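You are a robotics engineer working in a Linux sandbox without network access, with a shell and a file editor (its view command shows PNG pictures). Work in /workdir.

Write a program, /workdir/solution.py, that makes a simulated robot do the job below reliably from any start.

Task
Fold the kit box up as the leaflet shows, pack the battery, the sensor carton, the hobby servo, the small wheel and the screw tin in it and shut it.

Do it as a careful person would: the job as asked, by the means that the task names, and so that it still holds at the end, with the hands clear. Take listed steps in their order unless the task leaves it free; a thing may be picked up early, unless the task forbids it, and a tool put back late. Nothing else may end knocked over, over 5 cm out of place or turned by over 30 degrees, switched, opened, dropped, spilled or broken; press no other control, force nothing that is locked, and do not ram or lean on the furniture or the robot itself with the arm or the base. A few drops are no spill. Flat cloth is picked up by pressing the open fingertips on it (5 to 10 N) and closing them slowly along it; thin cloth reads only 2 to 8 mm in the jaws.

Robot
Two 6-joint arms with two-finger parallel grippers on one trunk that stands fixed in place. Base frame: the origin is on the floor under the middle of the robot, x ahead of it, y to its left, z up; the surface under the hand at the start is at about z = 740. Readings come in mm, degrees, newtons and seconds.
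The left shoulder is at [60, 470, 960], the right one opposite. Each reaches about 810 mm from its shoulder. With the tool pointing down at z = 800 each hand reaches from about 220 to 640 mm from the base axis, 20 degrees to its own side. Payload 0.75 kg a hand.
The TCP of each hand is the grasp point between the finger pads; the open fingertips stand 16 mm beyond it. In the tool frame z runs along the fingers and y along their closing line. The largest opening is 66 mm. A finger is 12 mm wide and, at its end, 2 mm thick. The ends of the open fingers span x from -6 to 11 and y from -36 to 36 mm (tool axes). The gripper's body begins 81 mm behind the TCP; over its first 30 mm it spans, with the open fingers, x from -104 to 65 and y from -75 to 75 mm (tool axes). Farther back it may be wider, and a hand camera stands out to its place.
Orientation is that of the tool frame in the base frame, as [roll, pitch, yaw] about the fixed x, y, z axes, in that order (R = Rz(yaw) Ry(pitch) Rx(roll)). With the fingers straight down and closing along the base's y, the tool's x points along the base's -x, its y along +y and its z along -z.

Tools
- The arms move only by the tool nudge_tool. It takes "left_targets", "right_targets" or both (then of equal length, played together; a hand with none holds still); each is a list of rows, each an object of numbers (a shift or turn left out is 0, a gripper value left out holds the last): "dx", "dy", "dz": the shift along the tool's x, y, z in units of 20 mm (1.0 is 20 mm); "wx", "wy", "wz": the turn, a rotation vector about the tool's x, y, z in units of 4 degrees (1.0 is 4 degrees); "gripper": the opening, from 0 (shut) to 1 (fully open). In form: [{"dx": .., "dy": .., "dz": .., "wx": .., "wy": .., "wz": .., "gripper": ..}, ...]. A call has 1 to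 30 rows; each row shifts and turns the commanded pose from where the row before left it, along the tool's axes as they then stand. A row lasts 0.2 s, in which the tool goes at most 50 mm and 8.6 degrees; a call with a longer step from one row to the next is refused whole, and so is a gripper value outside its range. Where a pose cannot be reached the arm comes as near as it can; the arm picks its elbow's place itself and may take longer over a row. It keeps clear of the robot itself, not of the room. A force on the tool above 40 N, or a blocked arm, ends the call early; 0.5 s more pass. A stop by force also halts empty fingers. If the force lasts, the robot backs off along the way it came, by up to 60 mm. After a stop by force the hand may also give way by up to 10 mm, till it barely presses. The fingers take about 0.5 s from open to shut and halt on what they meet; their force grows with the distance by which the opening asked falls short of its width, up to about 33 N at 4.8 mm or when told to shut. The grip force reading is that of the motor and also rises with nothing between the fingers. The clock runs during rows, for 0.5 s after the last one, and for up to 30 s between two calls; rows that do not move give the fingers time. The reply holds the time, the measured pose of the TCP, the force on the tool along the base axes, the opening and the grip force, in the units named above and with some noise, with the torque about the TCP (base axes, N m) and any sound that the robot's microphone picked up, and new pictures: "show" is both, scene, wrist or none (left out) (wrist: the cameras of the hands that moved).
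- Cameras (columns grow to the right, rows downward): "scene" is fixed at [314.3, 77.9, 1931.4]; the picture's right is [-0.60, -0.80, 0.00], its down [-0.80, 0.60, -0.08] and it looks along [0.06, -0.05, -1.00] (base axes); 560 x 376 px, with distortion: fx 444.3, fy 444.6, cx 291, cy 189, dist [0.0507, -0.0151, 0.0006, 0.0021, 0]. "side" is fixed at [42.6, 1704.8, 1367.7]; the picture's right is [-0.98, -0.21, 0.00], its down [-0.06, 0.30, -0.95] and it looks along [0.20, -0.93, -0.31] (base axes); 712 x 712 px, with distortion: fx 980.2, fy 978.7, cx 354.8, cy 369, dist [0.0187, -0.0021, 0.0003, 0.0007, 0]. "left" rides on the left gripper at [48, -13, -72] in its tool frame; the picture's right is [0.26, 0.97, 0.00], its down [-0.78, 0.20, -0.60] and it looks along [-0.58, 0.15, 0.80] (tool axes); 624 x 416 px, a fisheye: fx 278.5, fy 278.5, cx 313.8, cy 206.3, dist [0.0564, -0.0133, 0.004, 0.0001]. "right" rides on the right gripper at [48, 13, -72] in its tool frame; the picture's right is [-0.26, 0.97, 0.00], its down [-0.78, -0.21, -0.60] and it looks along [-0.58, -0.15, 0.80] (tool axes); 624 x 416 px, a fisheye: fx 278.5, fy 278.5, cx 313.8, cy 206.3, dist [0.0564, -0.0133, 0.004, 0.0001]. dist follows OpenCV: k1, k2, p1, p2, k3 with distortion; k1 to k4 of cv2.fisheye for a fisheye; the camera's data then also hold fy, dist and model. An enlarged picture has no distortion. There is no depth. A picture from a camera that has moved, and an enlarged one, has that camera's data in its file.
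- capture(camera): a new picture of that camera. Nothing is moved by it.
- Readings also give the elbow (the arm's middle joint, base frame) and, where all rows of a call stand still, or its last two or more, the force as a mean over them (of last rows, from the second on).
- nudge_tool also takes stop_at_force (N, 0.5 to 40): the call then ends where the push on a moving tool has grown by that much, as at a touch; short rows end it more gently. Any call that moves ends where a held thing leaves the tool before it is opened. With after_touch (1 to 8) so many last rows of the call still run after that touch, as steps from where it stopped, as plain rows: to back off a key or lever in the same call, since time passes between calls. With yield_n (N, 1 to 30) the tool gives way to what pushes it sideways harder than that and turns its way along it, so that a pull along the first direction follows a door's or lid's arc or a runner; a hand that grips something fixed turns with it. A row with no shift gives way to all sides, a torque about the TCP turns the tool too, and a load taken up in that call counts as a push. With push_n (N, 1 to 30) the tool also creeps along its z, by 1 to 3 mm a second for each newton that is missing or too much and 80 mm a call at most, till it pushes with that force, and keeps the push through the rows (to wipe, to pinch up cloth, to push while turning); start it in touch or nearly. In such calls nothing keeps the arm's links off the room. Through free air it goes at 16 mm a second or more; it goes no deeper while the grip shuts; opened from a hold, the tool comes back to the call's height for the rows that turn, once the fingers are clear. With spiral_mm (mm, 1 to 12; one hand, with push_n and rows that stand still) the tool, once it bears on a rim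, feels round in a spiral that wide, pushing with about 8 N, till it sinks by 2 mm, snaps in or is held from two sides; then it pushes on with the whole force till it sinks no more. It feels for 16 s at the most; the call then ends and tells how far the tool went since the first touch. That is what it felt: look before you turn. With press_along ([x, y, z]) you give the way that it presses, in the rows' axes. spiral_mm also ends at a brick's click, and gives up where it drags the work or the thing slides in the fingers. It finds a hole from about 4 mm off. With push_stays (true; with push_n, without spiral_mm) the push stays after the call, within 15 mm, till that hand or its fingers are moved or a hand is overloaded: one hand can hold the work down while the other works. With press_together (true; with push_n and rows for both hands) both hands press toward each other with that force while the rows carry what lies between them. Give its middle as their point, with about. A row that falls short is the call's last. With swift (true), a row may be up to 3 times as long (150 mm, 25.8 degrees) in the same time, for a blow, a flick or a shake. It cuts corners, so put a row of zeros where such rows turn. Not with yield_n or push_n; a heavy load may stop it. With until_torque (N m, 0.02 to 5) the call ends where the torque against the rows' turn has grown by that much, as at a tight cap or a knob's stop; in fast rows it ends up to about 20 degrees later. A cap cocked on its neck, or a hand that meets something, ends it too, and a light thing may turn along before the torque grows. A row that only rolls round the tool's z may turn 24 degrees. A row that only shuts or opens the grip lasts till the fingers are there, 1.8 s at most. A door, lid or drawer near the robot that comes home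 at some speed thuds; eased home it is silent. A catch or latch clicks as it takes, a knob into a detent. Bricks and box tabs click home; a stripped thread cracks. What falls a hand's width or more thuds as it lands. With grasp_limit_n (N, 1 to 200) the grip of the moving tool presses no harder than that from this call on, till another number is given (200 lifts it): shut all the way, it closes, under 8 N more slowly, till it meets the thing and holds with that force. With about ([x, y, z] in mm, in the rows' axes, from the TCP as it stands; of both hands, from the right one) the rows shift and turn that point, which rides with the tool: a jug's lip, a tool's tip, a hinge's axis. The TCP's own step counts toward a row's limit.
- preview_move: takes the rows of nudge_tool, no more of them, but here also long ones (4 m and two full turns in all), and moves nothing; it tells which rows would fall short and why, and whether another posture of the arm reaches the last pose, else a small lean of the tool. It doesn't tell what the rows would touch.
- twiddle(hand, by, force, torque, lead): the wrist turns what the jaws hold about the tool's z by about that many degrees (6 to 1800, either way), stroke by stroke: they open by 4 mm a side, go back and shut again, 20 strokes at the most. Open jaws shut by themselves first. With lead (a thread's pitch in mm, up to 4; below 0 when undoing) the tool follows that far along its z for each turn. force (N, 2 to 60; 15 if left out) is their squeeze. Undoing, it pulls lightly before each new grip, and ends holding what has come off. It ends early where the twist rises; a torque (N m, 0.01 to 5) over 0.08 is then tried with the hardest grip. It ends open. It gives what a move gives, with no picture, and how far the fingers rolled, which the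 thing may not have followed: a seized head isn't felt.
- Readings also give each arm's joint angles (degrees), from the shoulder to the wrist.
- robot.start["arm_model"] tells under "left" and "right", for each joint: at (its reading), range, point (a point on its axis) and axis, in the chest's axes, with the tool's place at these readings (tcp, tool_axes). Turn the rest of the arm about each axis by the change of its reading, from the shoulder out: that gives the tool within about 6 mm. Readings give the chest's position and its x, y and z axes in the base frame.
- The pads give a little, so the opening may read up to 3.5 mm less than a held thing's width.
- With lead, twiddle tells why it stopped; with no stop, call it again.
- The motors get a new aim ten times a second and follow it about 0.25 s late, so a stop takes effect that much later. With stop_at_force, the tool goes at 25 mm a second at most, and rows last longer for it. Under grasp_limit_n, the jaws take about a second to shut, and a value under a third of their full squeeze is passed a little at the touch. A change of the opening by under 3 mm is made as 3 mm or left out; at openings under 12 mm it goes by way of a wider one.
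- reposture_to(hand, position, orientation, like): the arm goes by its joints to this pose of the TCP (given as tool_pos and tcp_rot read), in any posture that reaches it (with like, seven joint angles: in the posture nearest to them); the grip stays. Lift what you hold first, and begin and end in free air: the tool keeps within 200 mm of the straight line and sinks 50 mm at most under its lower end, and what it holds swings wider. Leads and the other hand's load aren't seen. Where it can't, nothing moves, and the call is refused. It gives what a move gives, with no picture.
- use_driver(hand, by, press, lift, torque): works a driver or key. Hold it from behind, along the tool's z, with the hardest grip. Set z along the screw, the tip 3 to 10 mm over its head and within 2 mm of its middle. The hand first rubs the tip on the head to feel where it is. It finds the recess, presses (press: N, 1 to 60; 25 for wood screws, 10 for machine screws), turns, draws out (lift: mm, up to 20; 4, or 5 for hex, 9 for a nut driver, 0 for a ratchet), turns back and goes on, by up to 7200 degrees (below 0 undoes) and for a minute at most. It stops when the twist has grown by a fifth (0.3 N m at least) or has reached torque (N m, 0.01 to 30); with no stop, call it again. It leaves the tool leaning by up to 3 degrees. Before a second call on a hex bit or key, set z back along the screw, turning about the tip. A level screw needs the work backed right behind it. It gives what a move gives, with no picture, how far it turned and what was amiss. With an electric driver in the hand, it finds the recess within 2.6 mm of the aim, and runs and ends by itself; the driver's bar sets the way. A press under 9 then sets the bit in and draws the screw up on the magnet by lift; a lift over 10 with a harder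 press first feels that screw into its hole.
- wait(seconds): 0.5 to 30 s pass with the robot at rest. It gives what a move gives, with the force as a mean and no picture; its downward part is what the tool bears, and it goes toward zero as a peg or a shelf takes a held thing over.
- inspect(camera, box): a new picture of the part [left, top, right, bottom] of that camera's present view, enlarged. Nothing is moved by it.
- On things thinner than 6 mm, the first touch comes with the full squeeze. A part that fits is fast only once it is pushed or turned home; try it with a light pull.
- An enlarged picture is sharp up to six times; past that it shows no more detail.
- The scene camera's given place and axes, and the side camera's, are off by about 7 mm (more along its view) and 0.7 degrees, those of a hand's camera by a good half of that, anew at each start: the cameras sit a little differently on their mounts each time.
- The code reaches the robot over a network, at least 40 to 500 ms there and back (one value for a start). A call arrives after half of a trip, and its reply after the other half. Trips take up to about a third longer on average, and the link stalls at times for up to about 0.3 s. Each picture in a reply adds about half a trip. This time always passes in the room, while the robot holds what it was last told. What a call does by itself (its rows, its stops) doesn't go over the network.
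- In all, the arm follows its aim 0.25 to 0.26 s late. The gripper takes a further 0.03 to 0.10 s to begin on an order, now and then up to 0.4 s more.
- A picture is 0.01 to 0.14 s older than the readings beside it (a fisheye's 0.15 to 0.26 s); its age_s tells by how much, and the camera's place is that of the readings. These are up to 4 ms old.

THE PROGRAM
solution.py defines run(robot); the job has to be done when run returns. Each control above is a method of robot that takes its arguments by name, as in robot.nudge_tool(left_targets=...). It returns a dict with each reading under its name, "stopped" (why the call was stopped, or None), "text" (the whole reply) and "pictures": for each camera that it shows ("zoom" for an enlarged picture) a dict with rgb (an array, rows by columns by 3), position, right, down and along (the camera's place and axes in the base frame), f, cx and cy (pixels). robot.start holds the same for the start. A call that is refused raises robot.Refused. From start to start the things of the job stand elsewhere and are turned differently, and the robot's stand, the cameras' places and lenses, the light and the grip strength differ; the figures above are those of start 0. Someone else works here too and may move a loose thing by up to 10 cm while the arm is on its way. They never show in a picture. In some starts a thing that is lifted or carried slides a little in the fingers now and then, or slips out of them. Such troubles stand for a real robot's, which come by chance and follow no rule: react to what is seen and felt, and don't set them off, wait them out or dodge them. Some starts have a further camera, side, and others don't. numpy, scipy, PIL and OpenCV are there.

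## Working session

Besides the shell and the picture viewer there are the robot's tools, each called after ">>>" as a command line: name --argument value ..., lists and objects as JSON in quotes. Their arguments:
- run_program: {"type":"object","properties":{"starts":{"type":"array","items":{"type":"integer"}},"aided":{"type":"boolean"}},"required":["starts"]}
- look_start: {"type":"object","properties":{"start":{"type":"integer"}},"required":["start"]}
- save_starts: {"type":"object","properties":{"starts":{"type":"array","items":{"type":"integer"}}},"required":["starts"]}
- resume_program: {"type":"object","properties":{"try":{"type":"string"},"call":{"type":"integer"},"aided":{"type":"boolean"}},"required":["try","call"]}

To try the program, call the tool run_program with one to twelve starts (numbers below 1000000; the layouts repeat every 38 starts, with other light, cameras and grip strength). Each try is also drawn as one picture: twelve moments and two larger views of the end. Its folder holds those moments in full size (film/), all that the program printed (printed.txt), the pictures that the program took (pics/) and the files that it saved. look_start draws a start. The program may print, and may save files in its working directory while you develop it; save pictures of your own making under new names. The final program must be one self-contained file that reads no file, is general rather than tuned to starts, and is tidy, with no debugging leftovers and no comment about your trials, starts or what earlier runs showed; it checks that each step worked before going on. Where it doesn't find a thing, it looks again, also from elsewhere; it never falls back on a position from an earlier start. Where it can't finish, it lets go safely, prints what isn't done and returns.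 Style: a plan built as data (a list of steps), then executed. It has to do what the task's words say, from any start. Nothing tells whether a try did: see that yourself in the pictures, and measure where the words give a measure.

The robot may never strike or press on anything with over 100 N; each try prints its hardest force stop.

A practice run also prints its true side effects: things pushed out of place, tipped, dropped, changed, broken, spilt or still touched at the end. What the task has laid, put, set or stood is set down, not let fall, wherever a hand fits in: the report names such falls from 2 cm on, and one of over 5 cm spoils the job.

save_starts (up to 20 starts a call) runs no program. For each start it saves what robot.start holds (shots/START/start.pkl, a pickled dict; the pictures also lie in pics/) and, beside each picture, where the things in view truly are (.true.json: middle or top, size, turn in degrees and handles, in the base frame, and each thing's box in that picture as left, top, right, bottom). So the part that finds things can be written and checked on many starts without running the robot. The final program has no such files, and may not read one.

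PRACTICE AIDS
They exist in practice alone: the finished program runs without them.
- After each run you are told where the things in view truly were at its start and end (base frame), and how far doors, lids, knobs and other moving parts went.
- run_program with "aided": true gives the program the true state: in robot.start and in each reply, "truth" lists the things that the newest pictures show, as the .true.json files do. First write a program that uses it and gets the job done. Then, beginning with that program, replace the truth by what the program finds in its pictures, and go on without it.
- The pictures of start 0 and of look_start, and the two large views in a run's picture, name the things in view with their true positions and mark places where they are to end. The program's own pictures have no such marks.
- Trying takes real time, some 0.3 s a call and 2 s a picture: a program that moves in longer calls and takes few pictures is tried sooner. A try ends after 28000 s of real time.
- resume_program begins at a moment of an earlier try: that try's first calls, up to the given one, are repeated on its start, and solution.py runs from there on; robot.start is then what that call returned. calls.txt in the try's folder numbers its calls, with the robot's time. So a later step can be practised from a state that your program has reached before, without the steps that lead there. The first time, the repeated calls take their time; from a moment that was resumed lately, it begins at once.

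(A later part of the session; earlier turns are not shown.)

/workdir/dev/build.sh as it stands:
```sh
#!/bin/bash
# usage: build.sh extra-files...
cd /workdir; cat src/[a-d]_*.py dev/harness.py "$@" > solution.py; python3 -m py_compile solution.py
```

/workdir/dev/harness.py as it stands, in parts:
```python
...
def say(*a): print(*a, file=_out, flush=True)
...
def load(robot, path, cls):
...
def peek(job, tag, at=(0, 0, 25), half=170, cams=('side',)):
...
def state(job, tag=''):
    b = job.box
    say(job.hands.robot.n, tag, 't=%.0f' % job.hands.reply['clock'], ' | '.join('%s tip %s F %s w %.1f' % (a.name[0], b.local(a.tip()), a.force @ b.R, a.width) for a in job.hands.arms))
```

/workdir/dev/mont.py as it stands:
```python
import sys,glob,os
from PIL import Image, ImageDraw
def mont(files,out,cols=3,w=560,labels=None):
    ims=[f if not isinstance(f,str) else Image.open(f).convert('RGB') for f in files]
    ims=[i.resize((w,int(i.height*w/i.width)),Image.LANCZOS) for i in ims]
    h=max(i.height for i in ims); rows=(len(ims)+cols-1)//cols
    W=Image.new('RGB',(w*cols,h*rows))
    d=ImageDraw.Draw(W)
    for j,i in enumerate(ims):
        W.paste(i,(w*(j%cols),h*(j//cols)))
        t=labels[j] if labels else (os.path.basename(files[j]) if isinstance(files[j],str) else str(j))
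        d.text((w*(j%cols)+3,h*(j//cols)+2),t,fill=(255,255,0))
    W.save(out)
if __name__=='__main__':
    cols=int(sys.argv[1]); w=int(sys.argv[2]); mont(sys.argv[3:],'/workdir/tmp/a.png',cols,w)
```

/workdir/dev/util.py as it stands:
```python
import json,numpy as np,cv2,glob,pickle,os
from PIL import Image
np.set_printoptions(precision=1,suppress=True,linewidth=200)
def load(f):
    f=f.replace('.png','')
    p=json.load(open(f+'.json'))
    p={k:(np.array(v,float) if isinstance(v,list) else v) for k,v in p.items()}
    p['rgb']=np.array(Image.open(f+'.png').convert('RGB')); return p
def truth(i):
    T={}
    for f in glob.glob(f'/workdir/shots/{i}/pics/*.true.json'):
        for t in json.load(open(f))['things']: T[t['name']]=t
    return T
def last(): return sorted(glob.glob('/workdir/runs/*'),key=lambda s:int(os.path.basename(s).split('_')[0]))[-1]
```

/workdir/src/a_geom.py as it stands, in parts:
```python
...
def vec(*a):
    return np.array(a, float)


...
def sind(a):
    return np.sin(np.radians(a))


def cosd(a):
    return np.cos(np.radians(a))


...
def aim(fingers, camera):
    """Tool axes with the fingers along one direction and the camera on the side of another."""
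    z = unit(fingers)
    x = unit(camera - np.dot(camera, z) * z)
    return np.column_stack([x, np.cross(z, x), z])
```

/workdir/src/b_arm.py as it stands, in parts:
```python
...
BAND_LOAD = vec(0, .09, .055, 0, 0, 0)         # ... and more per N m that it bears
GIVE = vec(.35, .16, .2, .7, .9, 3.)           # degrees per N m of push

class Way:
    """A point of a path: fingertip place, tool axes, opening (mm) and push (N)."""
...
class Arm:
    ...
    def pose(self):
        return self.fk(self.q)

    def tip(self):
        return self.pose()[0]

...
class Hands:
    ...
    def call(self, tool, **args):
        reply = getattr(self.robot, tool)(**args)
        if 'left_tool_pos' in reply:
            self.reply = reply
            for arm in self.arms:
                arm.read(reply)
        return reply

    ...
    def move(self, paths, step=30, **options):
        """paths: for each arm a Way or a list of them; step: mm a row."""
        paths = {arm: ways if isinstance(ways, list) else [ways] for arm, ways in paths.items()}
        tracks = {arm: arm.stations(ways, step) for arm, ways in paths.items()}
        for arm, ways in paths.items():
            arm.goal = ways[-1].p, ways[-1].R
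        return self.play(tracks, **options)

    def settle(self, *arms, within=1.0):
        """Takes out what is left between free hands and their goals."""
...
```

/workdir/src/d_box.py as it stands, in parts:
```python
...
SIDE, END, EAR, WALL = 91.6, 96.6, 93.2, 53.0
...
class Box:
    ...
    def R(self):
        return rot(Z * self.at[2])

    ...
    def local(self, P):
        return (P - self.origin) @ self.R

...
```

View /workdir/start0/pics/000_scene.png

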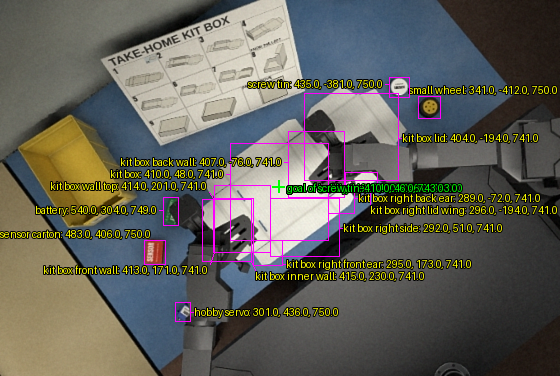

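View /workdir/start0/pics/000_side.png

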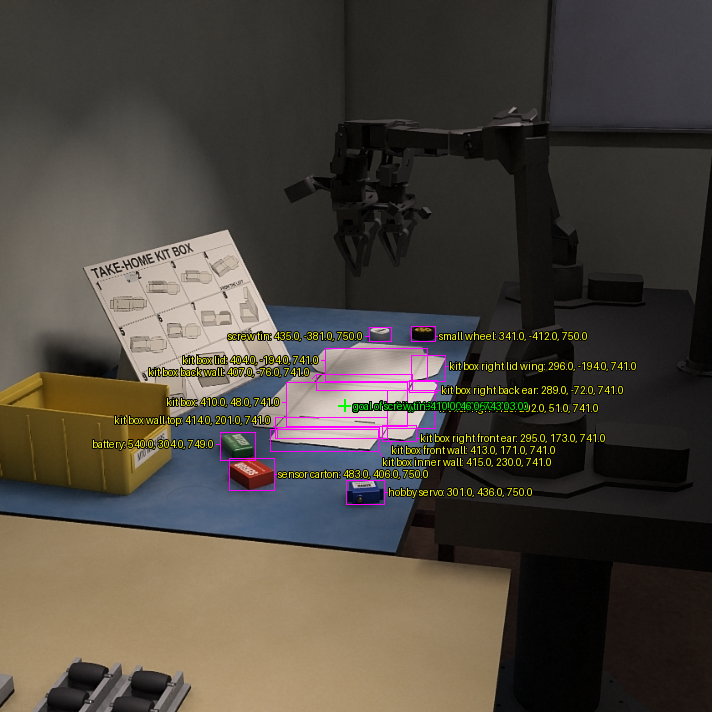

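```bash
cd /workdir; ls runs/007_start0 runs/007_start0/film runs/008_start0; cat runs/007_start0/out.txt | tail -40; cat runs/008_start0/calls.txt | head -12; python3 - <<E
import sys; sys.path.insert(0,'dev')
from util import *
T=truth(0)
for k,v in T.items(): print(v)
E
```

```text
runs/007_start0:
calls.txt
ck_cal.pkl
film
film.png
log.jsonl
out.txt
p014_down_side.jpg
p016_edge_side.jpg
p018_up30_side.jpg
p020_x115_side.jpg
p022_rel115_side.jpg
p024_x93_side.jpg
p026_rel93_side.jpg
p028_x83_side.jpg
p030_rel83_side.jpg
p032_x73_side.jpg
p034_rel73_side.jpg
p036_x60_side.jpg
p038_rel60_side.jpg
p040_later_side.jpg
pics
printed.txt
solution.py

runs/007_start0/film:
00_0s.png
01_5s.png
02_10s.png
03_17s.png
04_27s.png
05_32s.png
06_44s.png
07_49s.png
08_54s.png
09_59s.png
10_82s.png
11_83s.png

runs/008_start0:
calls.txt
ck_cal.pkl
data.pkl
film
film.png
log.jsonl
out.txt
pics
printed.txt
solution.py
cal 2.277092311597634 [409.9  42.3 178. ] 1.863539457321167
   res left [ 8.6 -7.5  0.5] [ 0.2 -0.1 -1.8]
   res right [-0.4 -7.8  0.4] [-0.  -0.1 -1.8]
   res left [ 4.5  3.5 -0.2] [ 0.2  0.1 -0.8]
   res right [ 0.7  2.8 -0.4] [-0.   0.3 -0.7]
   res left [ 3.2  3.3 -0.4] [-0.3  0.3 -0.7]
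   res right [-1.8  3.7 -0.4] [ 0.1  0.1 -0.9]
   res left [3.6 3.5 0.2] [-0.1 -0.  -0.8]
   res right [-1.1  4.1  0. ] [-0.1 -0.3 -0.5]
   res left [3.4 3.  0.1] [ 0.  -0.1 -0.9]
   res right [-0.1  4.  -0.7] [-0.1  0.6 -1.1]
   res left [2.8 3.1 0.4] [-0.2 -0.1 -0.8]
   res right [-0.8  3.4  0.3] [ 0.1 -0.1 -0.6]
left [-0.1  0.1 -1.4  2.1 -0.8  0.9] [ 0.  -0.   3.2  0.2  3.1  0. ] [ 0.   0.5 -1.5] [ 2.7  2.   3.8  0.2  0.2 -0.1]
right [ 0.2  0.5 -0.7 -2.1  1.9  1.9] [ 0.   0.1  0.6  2.8 -1.1  0. ] [-0.  -0.5  1. ] [ 6.4 -1.9  2.5  0.  -0.1 -0.3]
8 CHECKPOINT cal
12 hover t=30 l tip [125.1 -60.3  34.3] F [ 1.4 -2.7  0.2] w 65.9 | r tip [-20.1 124.9  29.5] F [-0.8 -0.8 -2.4] w 0.0
13 down t=32 l tip [125.9 -60.2   5.2] F [ 1.5 -2.5 10.2] w 65.9 | r tip [-17.5 128.5   3.4] F [ 4.9  6.6 20.5] w 0.0
outer finger at [158.7 -60.2   1.3]
14 down side  box [411.0, 48.0, 741.0] 179.0
15 edge t=34 l tip [124.3 -57.4   4.7] F [ 14.2 -11.1  16.2] w 65.9 | r tip [-17.7 128.5   3.3] F [ 4.4  5.7 21.3] w 0.0
16 edge side  box [411.0, 48.0, 741.0] 179.0
17 up30 t=38 l tip [103.3 -60.6  23.3] F [ 0.2  0.2 -1.7] w 65.9 | r tip [-17.8 128.    3.5] F [ 5.   7.2 21.1] w 0.0
18 up30 side  box [411.0, 49.0, 741.0] 178.0
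19 x115 t=39 l tip [ 83.1 -60.2  34. ] F [ 2.3 -2.3  0.7] w 65.9 | r tip [-17.8 128.    3.5] F [ 4.8  5.9 21. ] w 0.0
20 x115 side  box [411.0, 49.0, 741.0] 178.0
22 rel115 side  box [411.0, 49.0, 741.0] 178.0
23 x93 t=44 l tip [ 60.2 -60.4  34.7] F [ 2.  -2.5  0.3] w 65.9 | r tip [-17.8 128.    3.5] F [ 5.3  6.2 21.2] w 0.0
24 x93 side  box [411.0, 49.0, 741.0] 178.0
26 rel93 side  box [411.0, 49.0, 741.0] 178.0
27 x83 t=49 l tip [ 51.  -60.6  34.3] F [ 2.1 -2.2  0.6] w 65.9 | r tip [-17.9 127.9   3.5] F [ 5.1  5.8 21.2] w 0.0
28 x83 side  box [412.0, 49.0, 741.0] 178.0
30 rel83 side  box [412.0, 49.0, 741.0] 178.0
31 x73 t=54 l tip [ 40.4 -60.4  34.5] F [ 1.8 -2.6  0.8] w 65.9 | r tip [-18.  127.6   3.4] F [ 4.8  5.9 20.9] w 0.0
32 x73 side  box [412.0, 49.0, 741.0] 178.0
34 rel73 side  box [412.0, 49.0, 741.0] 178.0
35 x60 t=59 l tip [ 27.5 -60.3  33.7] F [ 2.4 -2.6  0.6] w 65.9 | r tip [-18.  127.5   3.4] F [ 4.9  5.7 20.9] w 0.0
36 x60 side  box [412.0, 49.0, 741.0] 178.0
38 rel60 side  box [412.0, 49.0, 741.0] 178.0
40 later side  box [412.0, 49.0, 741.0] 179.0
1 1.9 s reposture_to
2 3.4 s reposture_to
3 5.2 s nudge_tool
4 9.0 s nudge_tool
5 10.6 s nudge_tool
6 13.6 s nudge_tool
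7 16.9 s nudge_tool
8 19.2 s nudge_tool
9 25.6 s nudge_tool
10 26.6 s nudge_tool
11 28.4 s nudge_tool
12 29.6 s nudge_tool
{'name': 'kit box', 'centre': [410.0, 48.0, 741.0], 'size': [183.0, 193.0, 3.0], 'yaw': 179.0, 'tilt': 0, 'foot_top_z': [740.0, 743.0], 'box': [123, -12, 288, 166]}
{'name': 'battery', 'centre': [540.0, 304.0, 749.0], 'size': [70.0, 37.0, 19.0], 'yaw': 128.0, 'tilt': 0, 'foot_top_z': [740.0, 759.0], 'box': [325, 191, 373, 224]}
{'name': 'kit box inside', 'top': [410.0, 46.0, 743.0], 'size': [156.0, 156.0], 'yaw': 179.0}
{'name': 'sensor carton', 'centre': [483.0, 406.0, 750.0], 'size': [60.0, 44.0, 21.0], 'yaw': -41.0, 'tilt': 0, 'foot_top_z': [740.0, 761.0], 'box': [407, 174, 443, 205]}
{'name': 'hobby servo', 'centre': [301.0, 436.0, 750.0], 'size': [54.0, 44.0, 20.0], 'yaw': 20.0, 'tilt': 0, 'foot_top_z': [740.0, 760.0], 'box': [469, 73, 510, 120]}
{'name': 'small wheel', 'centre': [341.0, -412.0, 750.0], 'size': [54.0, 54.0, 20.0], 'yaw': 125.0, 'tilt': 0, 'foot_top_z': [740.0, 760.0]}
{'name': 'screw tin', 'centre': [435.0, -381.0, 750.0], 'size': [48.0, 48.0, 20.0], 'yaw': 57.0, 'tilt': 0, 'foot_top_z': [740.0, 760.0], 'box': [-9, 50, 23, 93]}
{'name': 'kit box right back ear', 'centre': [289.0, -72.0, 741.0], 'handles': [[293.0, -95.0, 741.0]], 'moves': 'turns', 'axis': [-1.0, 0.02, 0.0], 'pivot': [289.0, -43.0, 741.0], 'now': 0.0, 'shut_open': [90.0, 0.0], 'box': [107, -39, 165, 18]}
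{'name': 'kit box back wall', 'centre': [407.0, -76.0, 741.0], 'moves': 'turns', 'axis': [-1.0, 0.02, 0.0], 'pivot': [408.0, -49.0, 741.0], 'now': -0.0, 'shut_open': [90.0, 0.0], 'box': [91, -7, 164, 135]}
{'name': 'kit box right lid wing', 'centre': [296.0, -194.0, 741.0], 'handles': [[280.0, -206.0, 741.0]], 'moves': 'turns', 'axis': [0.02, 1.0, 0.0], 'pivot': [317.0, -192.0, 741.0], 'now': 0.0, 'shut_open': [90.0, 0.0], 'box': [24, -60, 141, 45]}
{'name': 'kit box lid', 'centre': [404.0, -194.0, 741.0], 'moves': 'turns', 'axis': [-1.0, 0.02, 0.0], 'pivot': [407.0, -102.0, 741.0], 'now': 0.0, 'shut_open': [90.0, 0.0], 'box': [4, -39, 150, 143]}
{'name': 'kit box right side', 'centre': [292.0, 51.0, 741.0], 'moves': 'turns', 'axis': [0.02, 1.0, 0.0], 'pivot': [319.0, 50.0, 741.0], 'now': 0.0, 'shut_open': [90.0, 0.0], 'box': [136, -50, 298, 52]}
{'name': 'kit box wall top', 'centre': [414.0, 201.0, 741.0], 'moves': 'turns', 'axis': [1.0, -0.02, 0.0], 'pivot': [414.0, 197.0, 741.0], 'now': -0.0, 'shut_open': [90.0, 0.0], 'box': [288, 49, 332, 169]}
{'name': 'kit box front wall', 'centre': [413.0, 171.0, 741.0], 'moves': 'turns', 'axis': [1.0, -0.02, 0.0], 'pivot': [413.0, 144.0, 741.0], 'now': -0.0, 'shut_open': [90.0, 0.0], 'box': [253, 34, 329, 171]}
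{'name': 'kit box inner wall', 'centre': [415.0, 230.0, 741.0], 'handles': [[415.0, 248.0, 741.0]], 'moves': 'turns', 'axis': [1.0, -0.02, 0.0], 'pivot': [414.0, 204.0, 741.0], 'now': -0.0, 'shut_open': [90.0, 0.0], 'box': [292, 50, 371, 177]}
{'name': 'kit box right front ear', 'centre': [295.0, 173.0, 741.0], 'handles': [[300.0, 196.0, 741.0]], 'moves': 'turns', 'axis': [1.0, -0.02, 0.0], 'pivot': [294.0, 144.0, 741.0], 'now': -0.0, 'shut_open': [90.0, 0.0], 'box': [284, -6, 341, 45]}
```

```bash
cd /workdir; ls runs/003_start6/ runs/003_start6/pics runs/004_start1/pics runs/004_start1 tmp | head -120
```

```text
runs/003_start6/:
calls.txt
film
film.png
pics
printed.txt
solution.py
z0.png
z1.png
z2.png
z3.png
z4.png
z5.png
z6.png
z7.png

runs/003_start6/pics:
000_left.json
000_left.png
000_right.json
000_right.png
000_scene.json
000_scene.png
000_side.json
000_side.png
001_zoom.json
001_zoom.png
002_zoom.json
002_zoom.png
003_zoom.json
003_zoom.png
004_zoom.json
004_zoom.png
005_zoom.json
005_zoom.png
006_zoom.json
006_zoom.png
007_zoom.json
007_zoom.png
008_zoom.json
008_zoom.png

runs/004_start1:
calls.txt
film
film.png
log.jsonl
pics
printed.txt
solution.py

runs/004_start1/pics:
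000_left.json
000_left.png
000_right.json
000_right.png
000_scene.json
000_scene.png
000_side.json
000_side.png
023_left.json
023_left.png
023_right.json
023_right.png
023_scene.json
023_scene.png
024_zoom.json
024_zoom.png
025_zoom.json
025_zoom.png
026_zoom.json
026_zoom.png
027_zoom.json
027_zoom.png
028_zoom.json
028_zoom.png
029_zoom.json
029_zoom.png
030_zoom.json
030_zoom.png
031_zoom.json
031_zoom.png
032_zoom.json
032_zoom.png
033_zoom.json
033_zoom.png
034_zoom.json
034_zoom.png
035_zoom.json
035_zoom.png
036_zoom.json
036_zoom.png
037_zoom.json
037_zoom.png
038_right.json
038_right.png
039_zoom.json
039_zoom.png
040_zoom.json
040_zoom.png
041_right.json
041_right.png
043_zoom.json
043_zoom.png
044_zoom.json
044_zoom.png
045_right.json
045_right.png
046_zoom.json
046_zoom.png
047_zoom.json
047_zoom.png
048_right.json
048_right.png
050_zoom.json
050_zoom.png
051_zoom.json
051_zoom.png

tmp:
```

```bash
cd /workdir; python3 dev/mont.py 6 260 runs/004_start1/pics/0*_zoom.png; cp tmp/a.png tmp/b.png; python3 dev/mont.py 4 400 runs/003_start6/pics/0*_zoom.png
```

```text
(no output)
```

View /workdir/tmp/b.png

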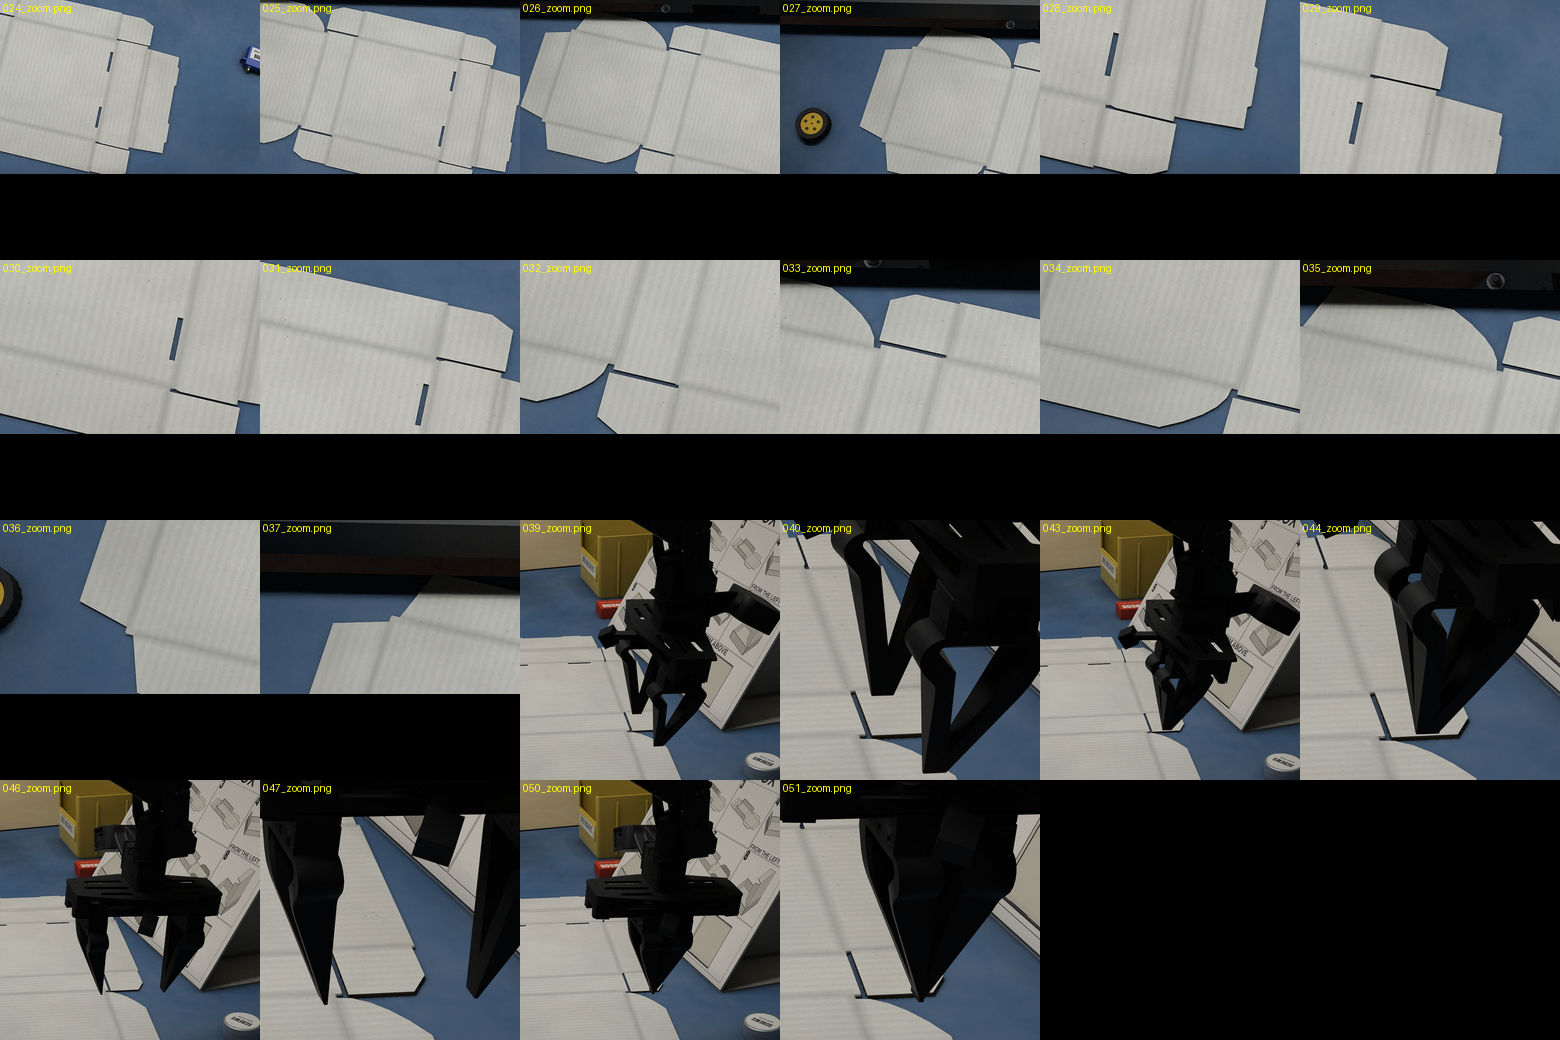

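View /workdir/tmp/a.png

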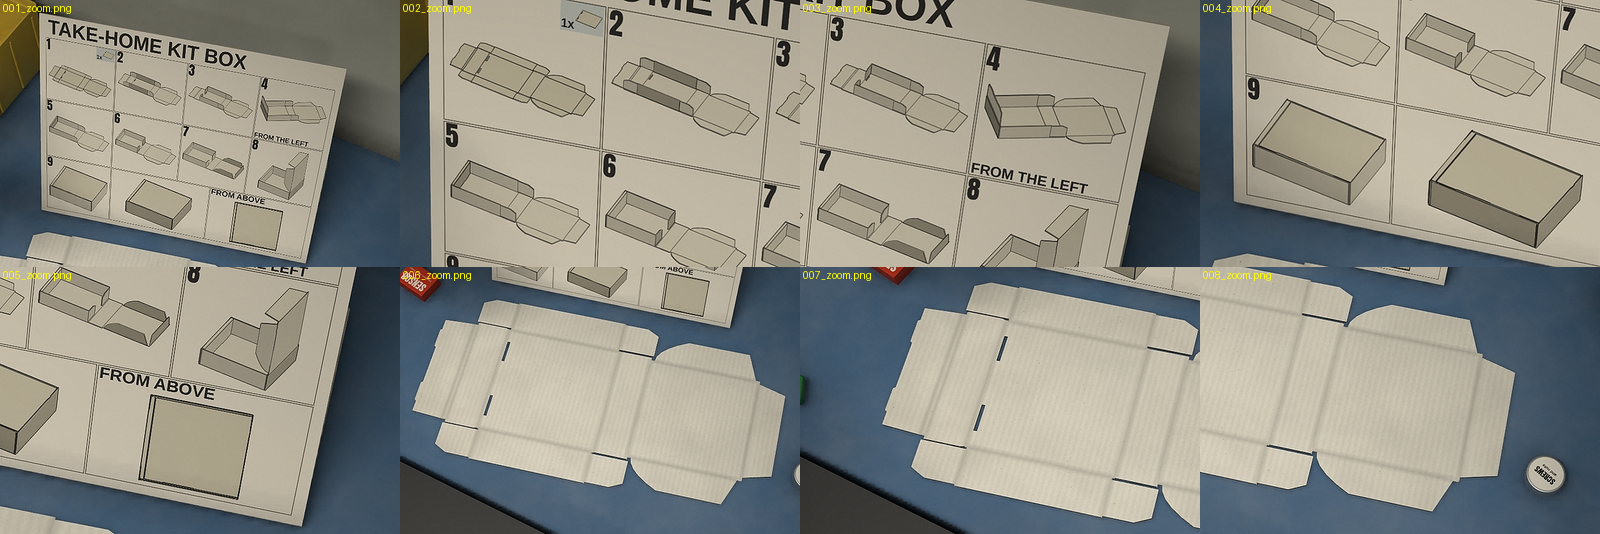

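```bash
cd /workdir; sed -i 's/^GIVE = vec(.35, .16, .2, .7, .9, 3.)  /GIVE = vec(.8, .14, .28, .45, .3, 3.) /' src/b_arm.py; grep -n "^GIVE" src/b_arm.py
cat > dev/e6.py <<'E'
def run(robot):
    job = load(robot, '008_start0/ck_cal.pkl', Job)
    H, box = job.hands, job.box; L, Rr = H.arms; B = box.R; P = box.point
    Rh = B @ aim(vec(0, -.3, -1), vec(0, -1, 0))
    Rl = B @ aim(vec(-sind(20), 0, -cosd(20)), vec(0, -1, 0))
    o = 33 * Rl[:, 1] * np.sign(Rl[:, 1] @ B[:, 0])
    def outer(x, z, y=-50): return P(x, y, z) - o
    def st(tag, pk=True):
        state(job, tag); say('    outer', box.local(L.tip() + o))
        if pk: peek(job, tag, (110, -50, 30), 110)
    H.move({Rr: Way(P(-20, 125, 20), Rh, 0), L: Way(outer(147, 20), Rl, 66)}); H.settle(L, Rr); st('hover', 0)
    H.move({Rr: Way(P(-20, 125, 6), Rh, dwell=2), L: Way(outer(147, 5), Rl, dwell=2)}, step=5); H.settle(L, Rr); st('low', 0)
    H.move({Rr: Way(P(-20, 125, 2.8), Rh, push=(0, 0, -6), dwell=2), L: Way(outer(147, .8), Rl, dwell=2)}, step=3); st('down')
    H.move({L: Way(outer(143, .8), Rl, push=B @ vec(-3, 0, 0), dwell=2)}, step=2); st('edge')
    for a in (3, 6, 12, 20, 30):
        H.move({L: Way(outer(SIDE + 51.7 * cosd(a), .8 + 51.7 * sind(a)), Rl, push=B @ vec(-3, 0, 0), dwell=1)}, step=2); st('up%d' % a)
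    for x in (120, 105, 93, 83, 73, 63):
        H.move({L: Way(outer(x, 25), Rl, dwell=2)}, step=5); st('x%d' % x)
        H.move({L: Way(outer(min(148, x + 45), 25), Rl, dwell=2)}, step=10); st('rel%d' % x)
    H.call('wait', seconds=20); st('later')
E
dev/build.sh dev/job0.py dev/e6.py
```

```text
11:GIVE = vec(.8, .14, .28, .45, .3, 3.)          # degrees per N m of push
```

>>> resume_program --try "008_start0" --call 8 --aided true

```text
start 0: the program ran to its end; ended at 97 s after 48 calls; force stops 0; side effects: kit box back is still touched; picture: runs/009_start0/film.png
truly, at the start (base frame, mm): kit box middle [410.0, 48.0, 741.0], turned 179.0 degrees; battery middle [540.0, 304.0, 749.0], turned 128.0 degrees; kit box inside top [410.0, 46.0, 743.0], turned 179.0 degrees; sensor carton middle [483.0, 406.0, 750.0], turned -41.0 degrees; hobby servo middle [301.0, 436.0, 750.0], turned 20.0 degrees; small wheel middle [341.0, -412.0, 750.0], turned 125.0 degrees; screw tin middle [435.0, -381.0, 750.0], turned 57.0 degrees; kit box right back ear middle [289.0, -72.0, 741.0], turned to 0.0 degrees (shut 90.0, open 0.0); kit box back wall middle [407.0, -76.0, 741.0], turned to -0.0 degrees (shut 90.0, open 0.0); kit box right lid wing middle [296.0, -194.0, 741.0], turned to 0.0 degrees (shut 90.0, open 0.0); kit box lid middle [404.0, -194.0, 741.0], turned to 0.0 degrees (shut 90.0, open 0.0); kit box right side middle [292.0, 51.0, 741.0], turned to 0.0 degrees (shut 90.0, open 0.0); kit box wall top middle [414.0, 201.0, 741.0], turned to -0.0 degrees (shut 90.0, open 0.0); kit box front wall middle [413.0, 171.0, 741.0], turned to -0.0 degrees (shut 90.0, open 0.0); kit box inner wall middle [415.0, 230.0, 741.0], turned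 to -0.0 degrees (shut 90.0, open 0.0); kit box right front ear middle [295.0, 173.0, 741.0], turned to -0.0 degrees (shut 90.0, open 0.0)
truly, at the end (base frame, mm): kit box middle [411.0, 48.0, 741.0], turned 178.0 degrees; battery middle [540.0, 304.0, 749.0], turned 128.0 degrees; kit box inside top [411.0, 46.0, 743.0], turned 178.0 degrees; sensor carton middle [483.0, 406.0, 750.0], turned -41.0 degrees; hobby servo middle [301.0, 436.0, 750.0], turned 20.0 degrees; small wheel middle [341.0, -412.0, 750.0], turned 125.0 degrees; screw tin middle [435.0, -381.0, 750.0], turned 57.0 degrees; kit box back wall middle [408.0, -75.0, 741.0], turned to -0.0 degrees (shut 90.0, open 0.0); kit box right side middle [293.0, 51.0, 742.0], turned to 0.5 degrees (shut 90.0, open 0.0); kit box right front ear middle [297.0, 174.0, 742.0], turned to 0.0 degrees (shut 90.0, open 0.0); kit box left back ear middle [526.0, -78.0, 742.0], turned to 0.7 degrees (shut 90.0, open 0.0); kit box lid middle [404.0, -193.0, 742.0], turned to 0.1 degrees (shut 90.0, open 0.0); kit box front wall middle [415.0, 171.0, 742.0], turned to -0.0 degrees (shut 90.0, open 0.0); kit box right back ear middle [290.0, -71.0, 742.0], turned to 0.7 degrees (shut 90.0, open 0.0); kit box left lid wing middle [512.0, -200.0, 742.0], turned to 0.0 degrees (shut 90.0, open 0.0); kit box wall top middle [415.0, 201.0, 742.0], turned to 0.0 degrees (shut 90.0, open 0.0)
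truly, parts that move: kit box right back ear turns from 90 (shut) to 0 (open) degrees: 0 at the start, 0 to 0.7 on the way, 0.7 at the end; kit box back wall turns from 90 (shut) to 0 (open) degrees: -0 at the start, -0 to 0.6 on the way, -0 at the end; kit box right lid wing turns from 90 (shut) to 0 (open) degrees: 0 at the start, 0 to 0 on the way, 0 at the end; kit box lid turns from 90 (shut) to 0 (open) degrees: 0 at the start, 0 to 0.1 on the way, 0.1 at the end; kit box right side turns from 90 (shut) to 0 (open) degrees: 0 at the start, 0 to 0.6 on the way, 0.5 at the end; kit box wall top turns from 90 (shut) to 0 (open) degrees: -0 at the start, -0 to -0 on the way, 0 at the end; kit box front wall turns from 90 (shut) to 0 (open) degrees: -0 at the start, -0 to -0 on the way, -0 at the end; kit box inner wall turns from 90 (shut) to 0 (open) degrees: -0 at the start, -0 to -0 on the way, -0 at the end
```

```bash
cd /workdir; cat runs/009_start0/out.txt | head -40; python3 dev/mont.py 3 520 $(ls runs/009_start0/p0*.jpg | head -6)
```

```text
12 hover t=28 l tip [115.8 -50.   31.8] F [-2.7  2.7 -1.7] w 65.9 | r tip [-20.1 125.   19.7] F [-2.5 -2.9 -1.3] w 0.0
    outer [146.8 -50.   20.5]
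16 low t=33 l tip [116.1 -51.2  15.5] F [0.2 1.2 0.1] w 65.9 | r tip [-19.8 125.2   6. ] F [-2.5 -1.9 -1.5] w 0.0
    outer [147.1 -51.2   4.2]
17 down t=35 l tip [116.5 -50.1  13.4] F [ 1.9 -4.   5.4] w 65.9 | r tip [-18.2 126.3   3.7] F [ 0.2  0.7 11.4] w 0.0
    outer [147.5 -50.1   2.1]
18 down side  box [410.0, 48.0, 741.0] 179.0
19 edge t=36 l tip [112.  -50.6  13.3] F [ 6.2 -5.5  6.8] w 65.9 | r tip [-18.3 126.3   3.7] F [ 0.2  0.9 11.9] w 0.0
    outer [143.  -50.6   2. ]
20 edge side  box [410.0, 48.0, 741.0] 179.0
21 up3 t=38 l tip [111.8 -51.2  13.6] F [ 2.7 -1.9 -2. ] w 65.9 | r tip [-18.3 126.2   3.7] F [ 0.8  1.  13.8] w 0.0
    outer [142.8 -51.2   2.3]
22 up3 side  box [411.0, 48.0, 742.0] 178.0
23 up6 t=39 l tip [111.5 -51.5  15.2] F [ 2.1  0.9 -2.2] w 65.9 | r tip [-18.4 126.1   3.7] F [ 0.8  1.2 12.7] w 0.0
    outer [142.5 -51.5   4. ]
24 up6 side back_wall=1 Lback_ear=1 Rback_ear=1 box [411.0, 48.0, 743.0] 178.0 tilt 1
25 up12 t=41 l tip [106.7 -52.8  22.9] F [-0.5 -1.1 -2.2] w 65.9 | r tip [-18.4 126.1   3.7] F [ 1.8  1.9 14. ] w 0.0
    outer [137.7 -52.8  11.6]
26 up12 side Lback_ear=1 Rback_ear=1 Rside=1 box [411.0, 48.0, 742.0] 178.0
27 up20 t=43 l tip [102.6 -50.6  32.5] F [-0.3  2.5 -1.6] w 65.9 | r tip [-18.4 126.1   3.7] F [ 1.6  2.3 14.2] w 0.0
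    outer [133.6 -50.6  21.2]
28 up20 side Lback_ear=1 Rback_ear=1 Rside=1 box [411.0, 48.0, 742.0] 178.0
29 up30 t=44 l tip [100.2 -52.7  38.4] F [ 0.1  0.4 -1.6] w 65.9 | r tip [-18.4 126.1   3.7] F [ 0.   2.2 14.1] w 0.0
    outer [131.2 -52.7  27.1]
30 up30 side Lback_ear=1 Rback_ear=1 Rside=1 box [411.0, 48.0, 742.0] 178.0
31 x120 t=46 l tip [ 90.4 -48.8  36.2] F [ 1.2 -2.1  0.8] w 65.9 | r tip [-18.4 126.1   3.7] F [ 1.   1.6 13.5] w 0.0
    outer [121.4 -48.8  24.9]
32 x120 side Lback_ear=1 Rback_ear=1 Rside=1 box [411.0, 48.0, 742.0] 178.0
33 rel120 t=48 l tip [117.2 -48.6  35.8] F [-1.5  2.6 -1.6] w 65.9 | r tip [-18.4 126.1   3.7] F [ 0.7  1.7 13.7] w 0.0
    outer [148.2 -48.6  24.5]
34 rel120 side Lback_ear=1 Rback_ear=1 Rside=1 box [411.0, 48.0, 741.0] 178.0
35 x105 t=51 l tip [ 74.9 -49.2  36. ] F [ 1.4 -2.8  0.8] w 65.9 | r tip [-18.4 126.1   3.7] F [ 1.3  1.6 13.5] w 0.0
    outer [105.9 -49.2  24.7]
36 x105 side Lback_ear=1 Rback_ear=1 Rside=1 box [411.0, 48.0, 741.0] 178.0
37 rel105 t=53 l tip [116.3 -48.9  35. ] F [-1.3  3.4 -1.6] w 65.9 | r tip [-18.4 126.    3.7] F [ 1.6  1.8 13.9] w 0.0
    outer [147.3 -48.9  23.7]
38 rel105 side Lback_ear=1 Rback_ear=1 Rside=1 box [411.0, 48.0, 741.0] 178.0
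39 x93 t=57 l tip [ 62.5 -49.5  35.5] F [ 1.3 -2.4  0.9] w 65.9 | r tip [-18.4 126.    3.7] F [ 1.2  1.4 14.2] w 0.0
    outer [ 93.5 -49.5  24.2]
40 x93 side Lback_ear=1 Rback_ear=1 Rside=1 box [411.0, 48.0, 741.0] 178.0
```

View /workdir/tmp/a.png

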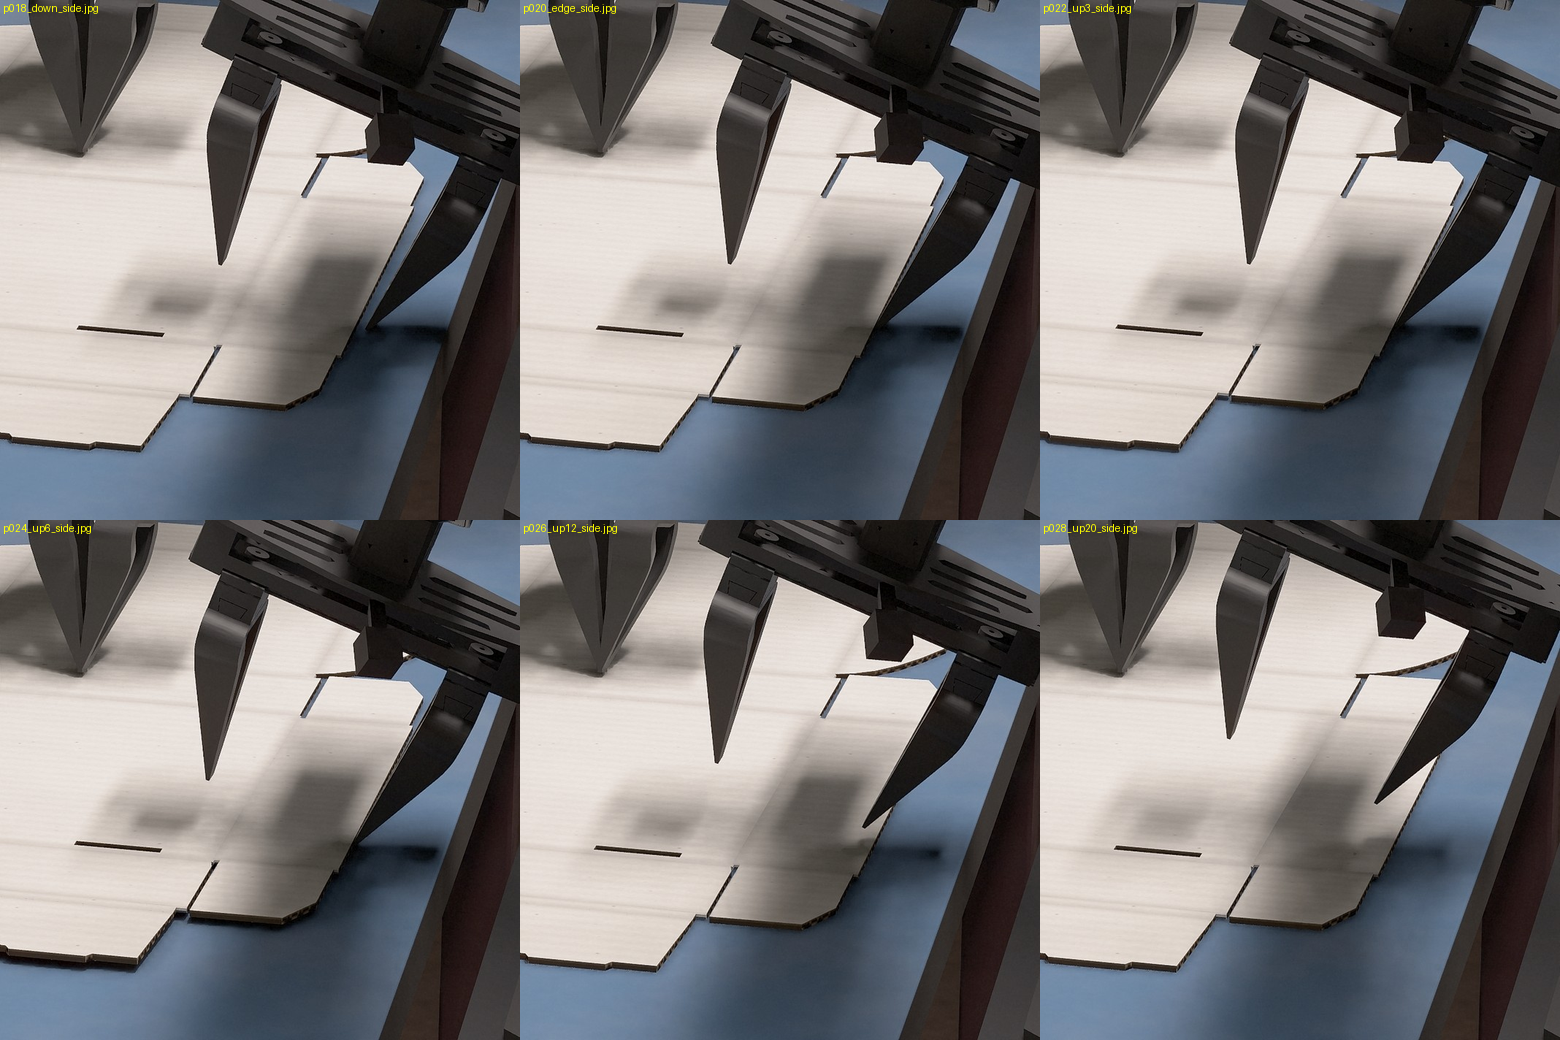

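```bash
cd /workdir; cat > dev/e7.py <<'E'
def run(robot):
    job = load(robot, '008_start0/ck_cal.pkl', Job)
    H, box = job.hands, job.box; L, Rr = H.arms; B = box.R; P = box.point
    def Rl(a): return B @ aim(vec(sind(a), 0, -cosd(a)), vec(0, -1, 0))
    def o(a): R = Rl(a); return R[:, 1] * np.sign(R[:, 1] @ B[:, 0])
    def st(tag, pk=True):
        state(job, tag); p, R = L.pose(); d = R[:, 1] * np.sign(R[:, 1] @ B[:, 0]) * L.width / 2
        say('    outer', box.local(p + d), 'inner', box.local(p - d), 'grip', H.reply['left_gripper_force'], 'T', H.reply['left_ft_torque'])
        if pk: peek(job, tag, (110, 0, 30), 110)
    def inner(z, a, w, **k): return Way(P(80.5, 0, z) + o(a) * w / 2, Rl(a), **k)
    H.move({Rr: Way(P(0, 300, 150), Rr.pose()[1]), L: inner(20, -2, 66, grip=66)}); H.settle(L); st('hover', 0)
    H.move({L: inner(6, -2, 66, dwell=2)}, step=5); st('low', 0)
    H.move({L: inner(2.8, -2, 66, push=(0, 0, -10), dwell=2)}, step=3); st('down')
    H.move({L: inner(2.8, -2, 63, grip=55, push=(0, 0, -10), dwell=4)}, step=3, grasp_limit_n=6); st('pinch')
    for a in (10, 25, 40):
        H.move({L: inner(2.8, a, 63 - a / 10, push=(0, 0, -10))}, step=4); st('rot%d' % a)
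    H.move({L: inner(2.8, 40, 66, grip=66, push=(0, 0, -10), dwell=3)}, step=4); st('open')
    H.move({L: inner(40, 20, 66)}, step=10); st('away')
    H.call('wait', seconds=10); st('later')
E
dev/build.sh dev/job0.py dev/e7.py
```

```text
(no output)
```

>>> resume_program --try "008_start0" --call 8 --aided true

```text
start 0: the program ran to its end; ended at 55 s after 21 calls; force stops 0; side effects: none; picture: runs/010_start0/film.png
truly, at the start (base frame, mm): kit box middle [410.0, 48.0, 741.0], turned 179.0 degrees; battery middle [540.0, 304.0, 749.0], turned 128.0 degrees; kit box inside top [410.0, 46.0, 743.0], turned 179.0 degrees; sensor carton middle [483.0, 406.0, 750.0], turned -41.0 degrees; hobby servo middle [301.0, 436.0, 750.0], turned 20.0 degrees; small wheel middle [341.0, -412.0, 750.0], turned 125.0 degrees; screw tin middle [435.0, -381.0, 750.0], turned 57.0 degrees; kit box right back ear middle [289.0, -72.0, 741.0], turned to 0.0 degrees (shut 90.0, open 0.0); kit box back wall middle [407.0, -76.0, 741.0], turned to -0.0 degrees (shut 90.0, open 0.0); kit box right lid wing middle [296.0, -194.0, 741.0], turned to 0.0 degrees (shut 90.0, open 0.0); kit box lid middle [404.0, -194.0, 741.0], turned to 0.0 degrees (shut 90.0, open 0.0); kit box right side middle [292.0, 51.0, 741.0], turned to 0.0 degrees (shut 90.0, open 0.0); kit box wall top middle [414.0, 201.0, 741.0], turned to -0.0 degrees (shut 90.0, open 0.0); kit box front wall middle [413.0, 171.0, 741.0], turned to -0.0 degrees (shut 90.0, open 0.0); kit box inner wall middle [415.0, 230.0, 741.0], turned to -0.0 degrees (shut 90.0, open 0.0); kit box right front ear middle [295.0, 173.0, 741.0], turned to -0.0 degrees (shut 90.0, open 0.0)
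truly, at the end (base frame, mm): kit box middle [410.0, 47.0, 741.0], turned 179.0 degrees; battery middle [540.0, 304.0, 749.0], turned 128.0 degrees; kit box inside top [410.0, 46.0, 743.0], turned 179.0 degrees; sensor carton middle [483.0, 406.0, 750.0], turned -41.0 degrees; hobby servo middle [301.0, 436.0, 750.0], turned 20.0 degrees; small wheel middle [341.0, -412.0, 750.0], turned 125.0 degrees; screw tin middle [435.0, -381.0, 750.0], turned 57.0 degrees; kit box right side middle [292.0, 50.0, 744.0], turned to 6.2 degrees (shut 90.0, open 0.0); kit box right back ear middle [289.0, -72.0, 744.0], turned to 0.0 degrees (shut 90.0, open 0.0); kit box right front ear middle [295.0, 173.0, 744.0], turned to -0.0 degrees (shut 90.0, open 0.0); kit box lid flap middle [401.0, -307.0, 741.0], turned to -0.0 degrees (shut 90.0, open 0.0); kit box back wall middle [407.0, -76.0, 741.0], turned to 0.0 degrees (shut 90.0, open 0.0); kit box lid middle [404.0, -194.0, 741.0], turned to -0.0 degrees (shut 90.0, open 0.0); kit box front wall middle [413.0, 171.0, 742.0], turned to 0.1 degrees (shut 90.0, open 0.0); kit box wall top middle [414.0, 201.0, 742.0], turned to -0.0 degrees (shut 90.0, open 0.0); kit box right lid wing middle [296.0, -195.0, 742.0], turned to 0.0 degrees (shut 90.0, open 0.0)
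truly, parts that move: kit box right back ear turns from 90 (shut) to 0 (open) degrees: 0 at the start, 0 to 0 on the way, 0 at the end; kit box back wall turns from 90 (shut) to 0 (open) degrees: -0 at the start, -0 to 0.1 on the way, 0 at the end; kit box right lid wing turns from 90 (shut) to 0 (open) degrees: 0 at the start, 0 to 0 on the way, 0 at the end; kit box lid turns from 90 (shut) to 0 (open) degrees: 0 at the start, -0.1 to 0 on the way, -0 at the end; kit box right side turns from 90 (shut) to 0 (open) degrees: 0 at the start, 0 to 14.4 on the way, 6.2 at the end; kit box wall top turns from 90 (shut) to 0 (open) degrees: -0 at the start, -0 to -0 on the way, -0 at the end; kit box front wall turns from 90 (shut) to 0 (open) degrees: -0 at the start, -0 to 0.1 on the way, 0.1 at the end; kit box inner wall turns from 90 (shut) to 0 (open) degrees: -0 at the start, -0 to -0 on the way, -0 at the end
```

```bash
cd /workdir; cat runs/010_start0/out.txt | head -40; python3 dev/mont.py 4 400 $(ls runs/010_start0/p0*.jpg | head -8)
```

```text
12 hover t=28 l tip [114.6   0.3  18.9] F [ 0.8 -3.9  1. ] w 65.9 | r tip [  1.  302.1 148.3] F [-1.3 -1.4 -0.5] w 65.9
    outer [147.5   0.3  17.8] inner [81.6  0.3 20. ] grip 0.1 T [0.05, 0.02, -0.02]
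13 low t=30 l tip [114.7   0.2   5.3] F [ 0.3 -0.7  0.9] w 65.9 | r tip [  1.1 302.2 148.5] F [-1.6 -1.2 -0.9] w 65.9
    outer [147.6   0.2   4.2] inner [81.8  0.3  6.4] grip 0.0 T [-0.01, 0.0, 0.03]
14 down t=32 l tip [114.9  -0.6   2.9] F [ 2.4 -2.9 17.9] w 65.6 | r tip [  1.1 302.2 148.6] F [-1.5 -1.6 -0.8] w 65.9
    outer [147.7  -0.6   1.9] inner [82.1 -0.5  4. ] grip 0.1 T [0.21, -0.54, 0.14]
15 down side  box [410.0, 48.0, 741.0] 179.0
16 pinch t=34 l tip [113.   -0.6   2.6] F [ 5.5 -7.7 18.2] w 61.6 | r tip [  1.  302.5 148.9] F [-1.5 -1.  -0.9] w 65.9
    outer [143.7  -0.6   1.5] inner [82.2 -0.5  3.7] grip 4.9 T [0.07, -0.46, 0.06]
17 pinch side  box [410.0, 48.0, 741.0] 179.0
18 rot10 t=36 l tip [112.1  -0.7   9.2] F [ 4.2 -5.  13.8] w 61.0 | r tip [  1.1 302.6 149.1] F [-1.2 -1.8 -0.4] w 65.9
    outer [142.1  -0.8  14.7] inner [82.1 -0.7  3.8] grip 6.9 T [0.07, -0.7, 0.02]
19 rot10 side Rside=14 box [410.0, 47.0, 741.0] 179.0
20 rot25 t=39 l tip [107.1  -0.9  15.5] F [ 2.2 -4.  12.4] w 52.9 | r tip [  1.1 302.6 149.4] F [-1.8 -0.3 -0.5] w 65.9
    outer [131.   -0.8  26.8] inner [83.2 -1.1  4.1] grip 0.1 T [-0.02, -0.28, 0.07]
21 rot25 side Rside=6 box [409.0, 48.0, 741.0] 179.0
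22 rot40 t=41 l tip [103.8  -1.2  21.9] F [ 2.1 -4.8 13. ] w 54.8 | r tip [  1.3 302.3 149.4] F [-0.9 -0.4 -0.6] w 65.9
    outer [124.6  -0.9  39.6] inner [82.9 -1.4  4.1] grip 0.1 T [0.04, -0.2, 0.05]
23 rot40 side Rside=6 box [409.0, 48.0, 741.0] 179.0
24 open t=42 l tip [107.2  -0.9  25.3] F [-3.5  4.1  2.6] w 65.6 | r tip [  1.3 302.3 149.6] F [-0.9 -0.5 -0.7] w 65.9
    outer [132.3  -0.7  46.4] inner [82.  -1.   4.2] grip 0.2 T [0.09, 0.03, 0.01]
25 open side Rside=6 box [410.0, 47.0, 741.0] 179.0
26 away t=44 l tip [112.2   1.3  51.6] F [-3.   4.5 -1.4] w 65.9 | r tip [  1.4 302.3 149.7] F [-2.   0.1  0.6] w 65.9
    outer [143.2   1.4  63. ] inner [81.3  1.3 40.2] grip 0.0 T [0.0, 0.03, 0.01]
27 away side Rside=6 box [410.0, 47.0, 741.0] 179.0
28 later t=55 l tip [111.9   0.9  52.8] F [-2.4  3.1 -1.1] w 65.9 | r tip [  1.4 302.8 150.5] F [-0.8 -0.6 -0.5] w 65.9
    outer [142.9   1.   64. ] inner [80.9  0.8 41.7] grip 0.0 T [0.04, 0.08, -0.01]
29 later side Rside=6 box [410.0, 47.0, 741.0] 179.0
```

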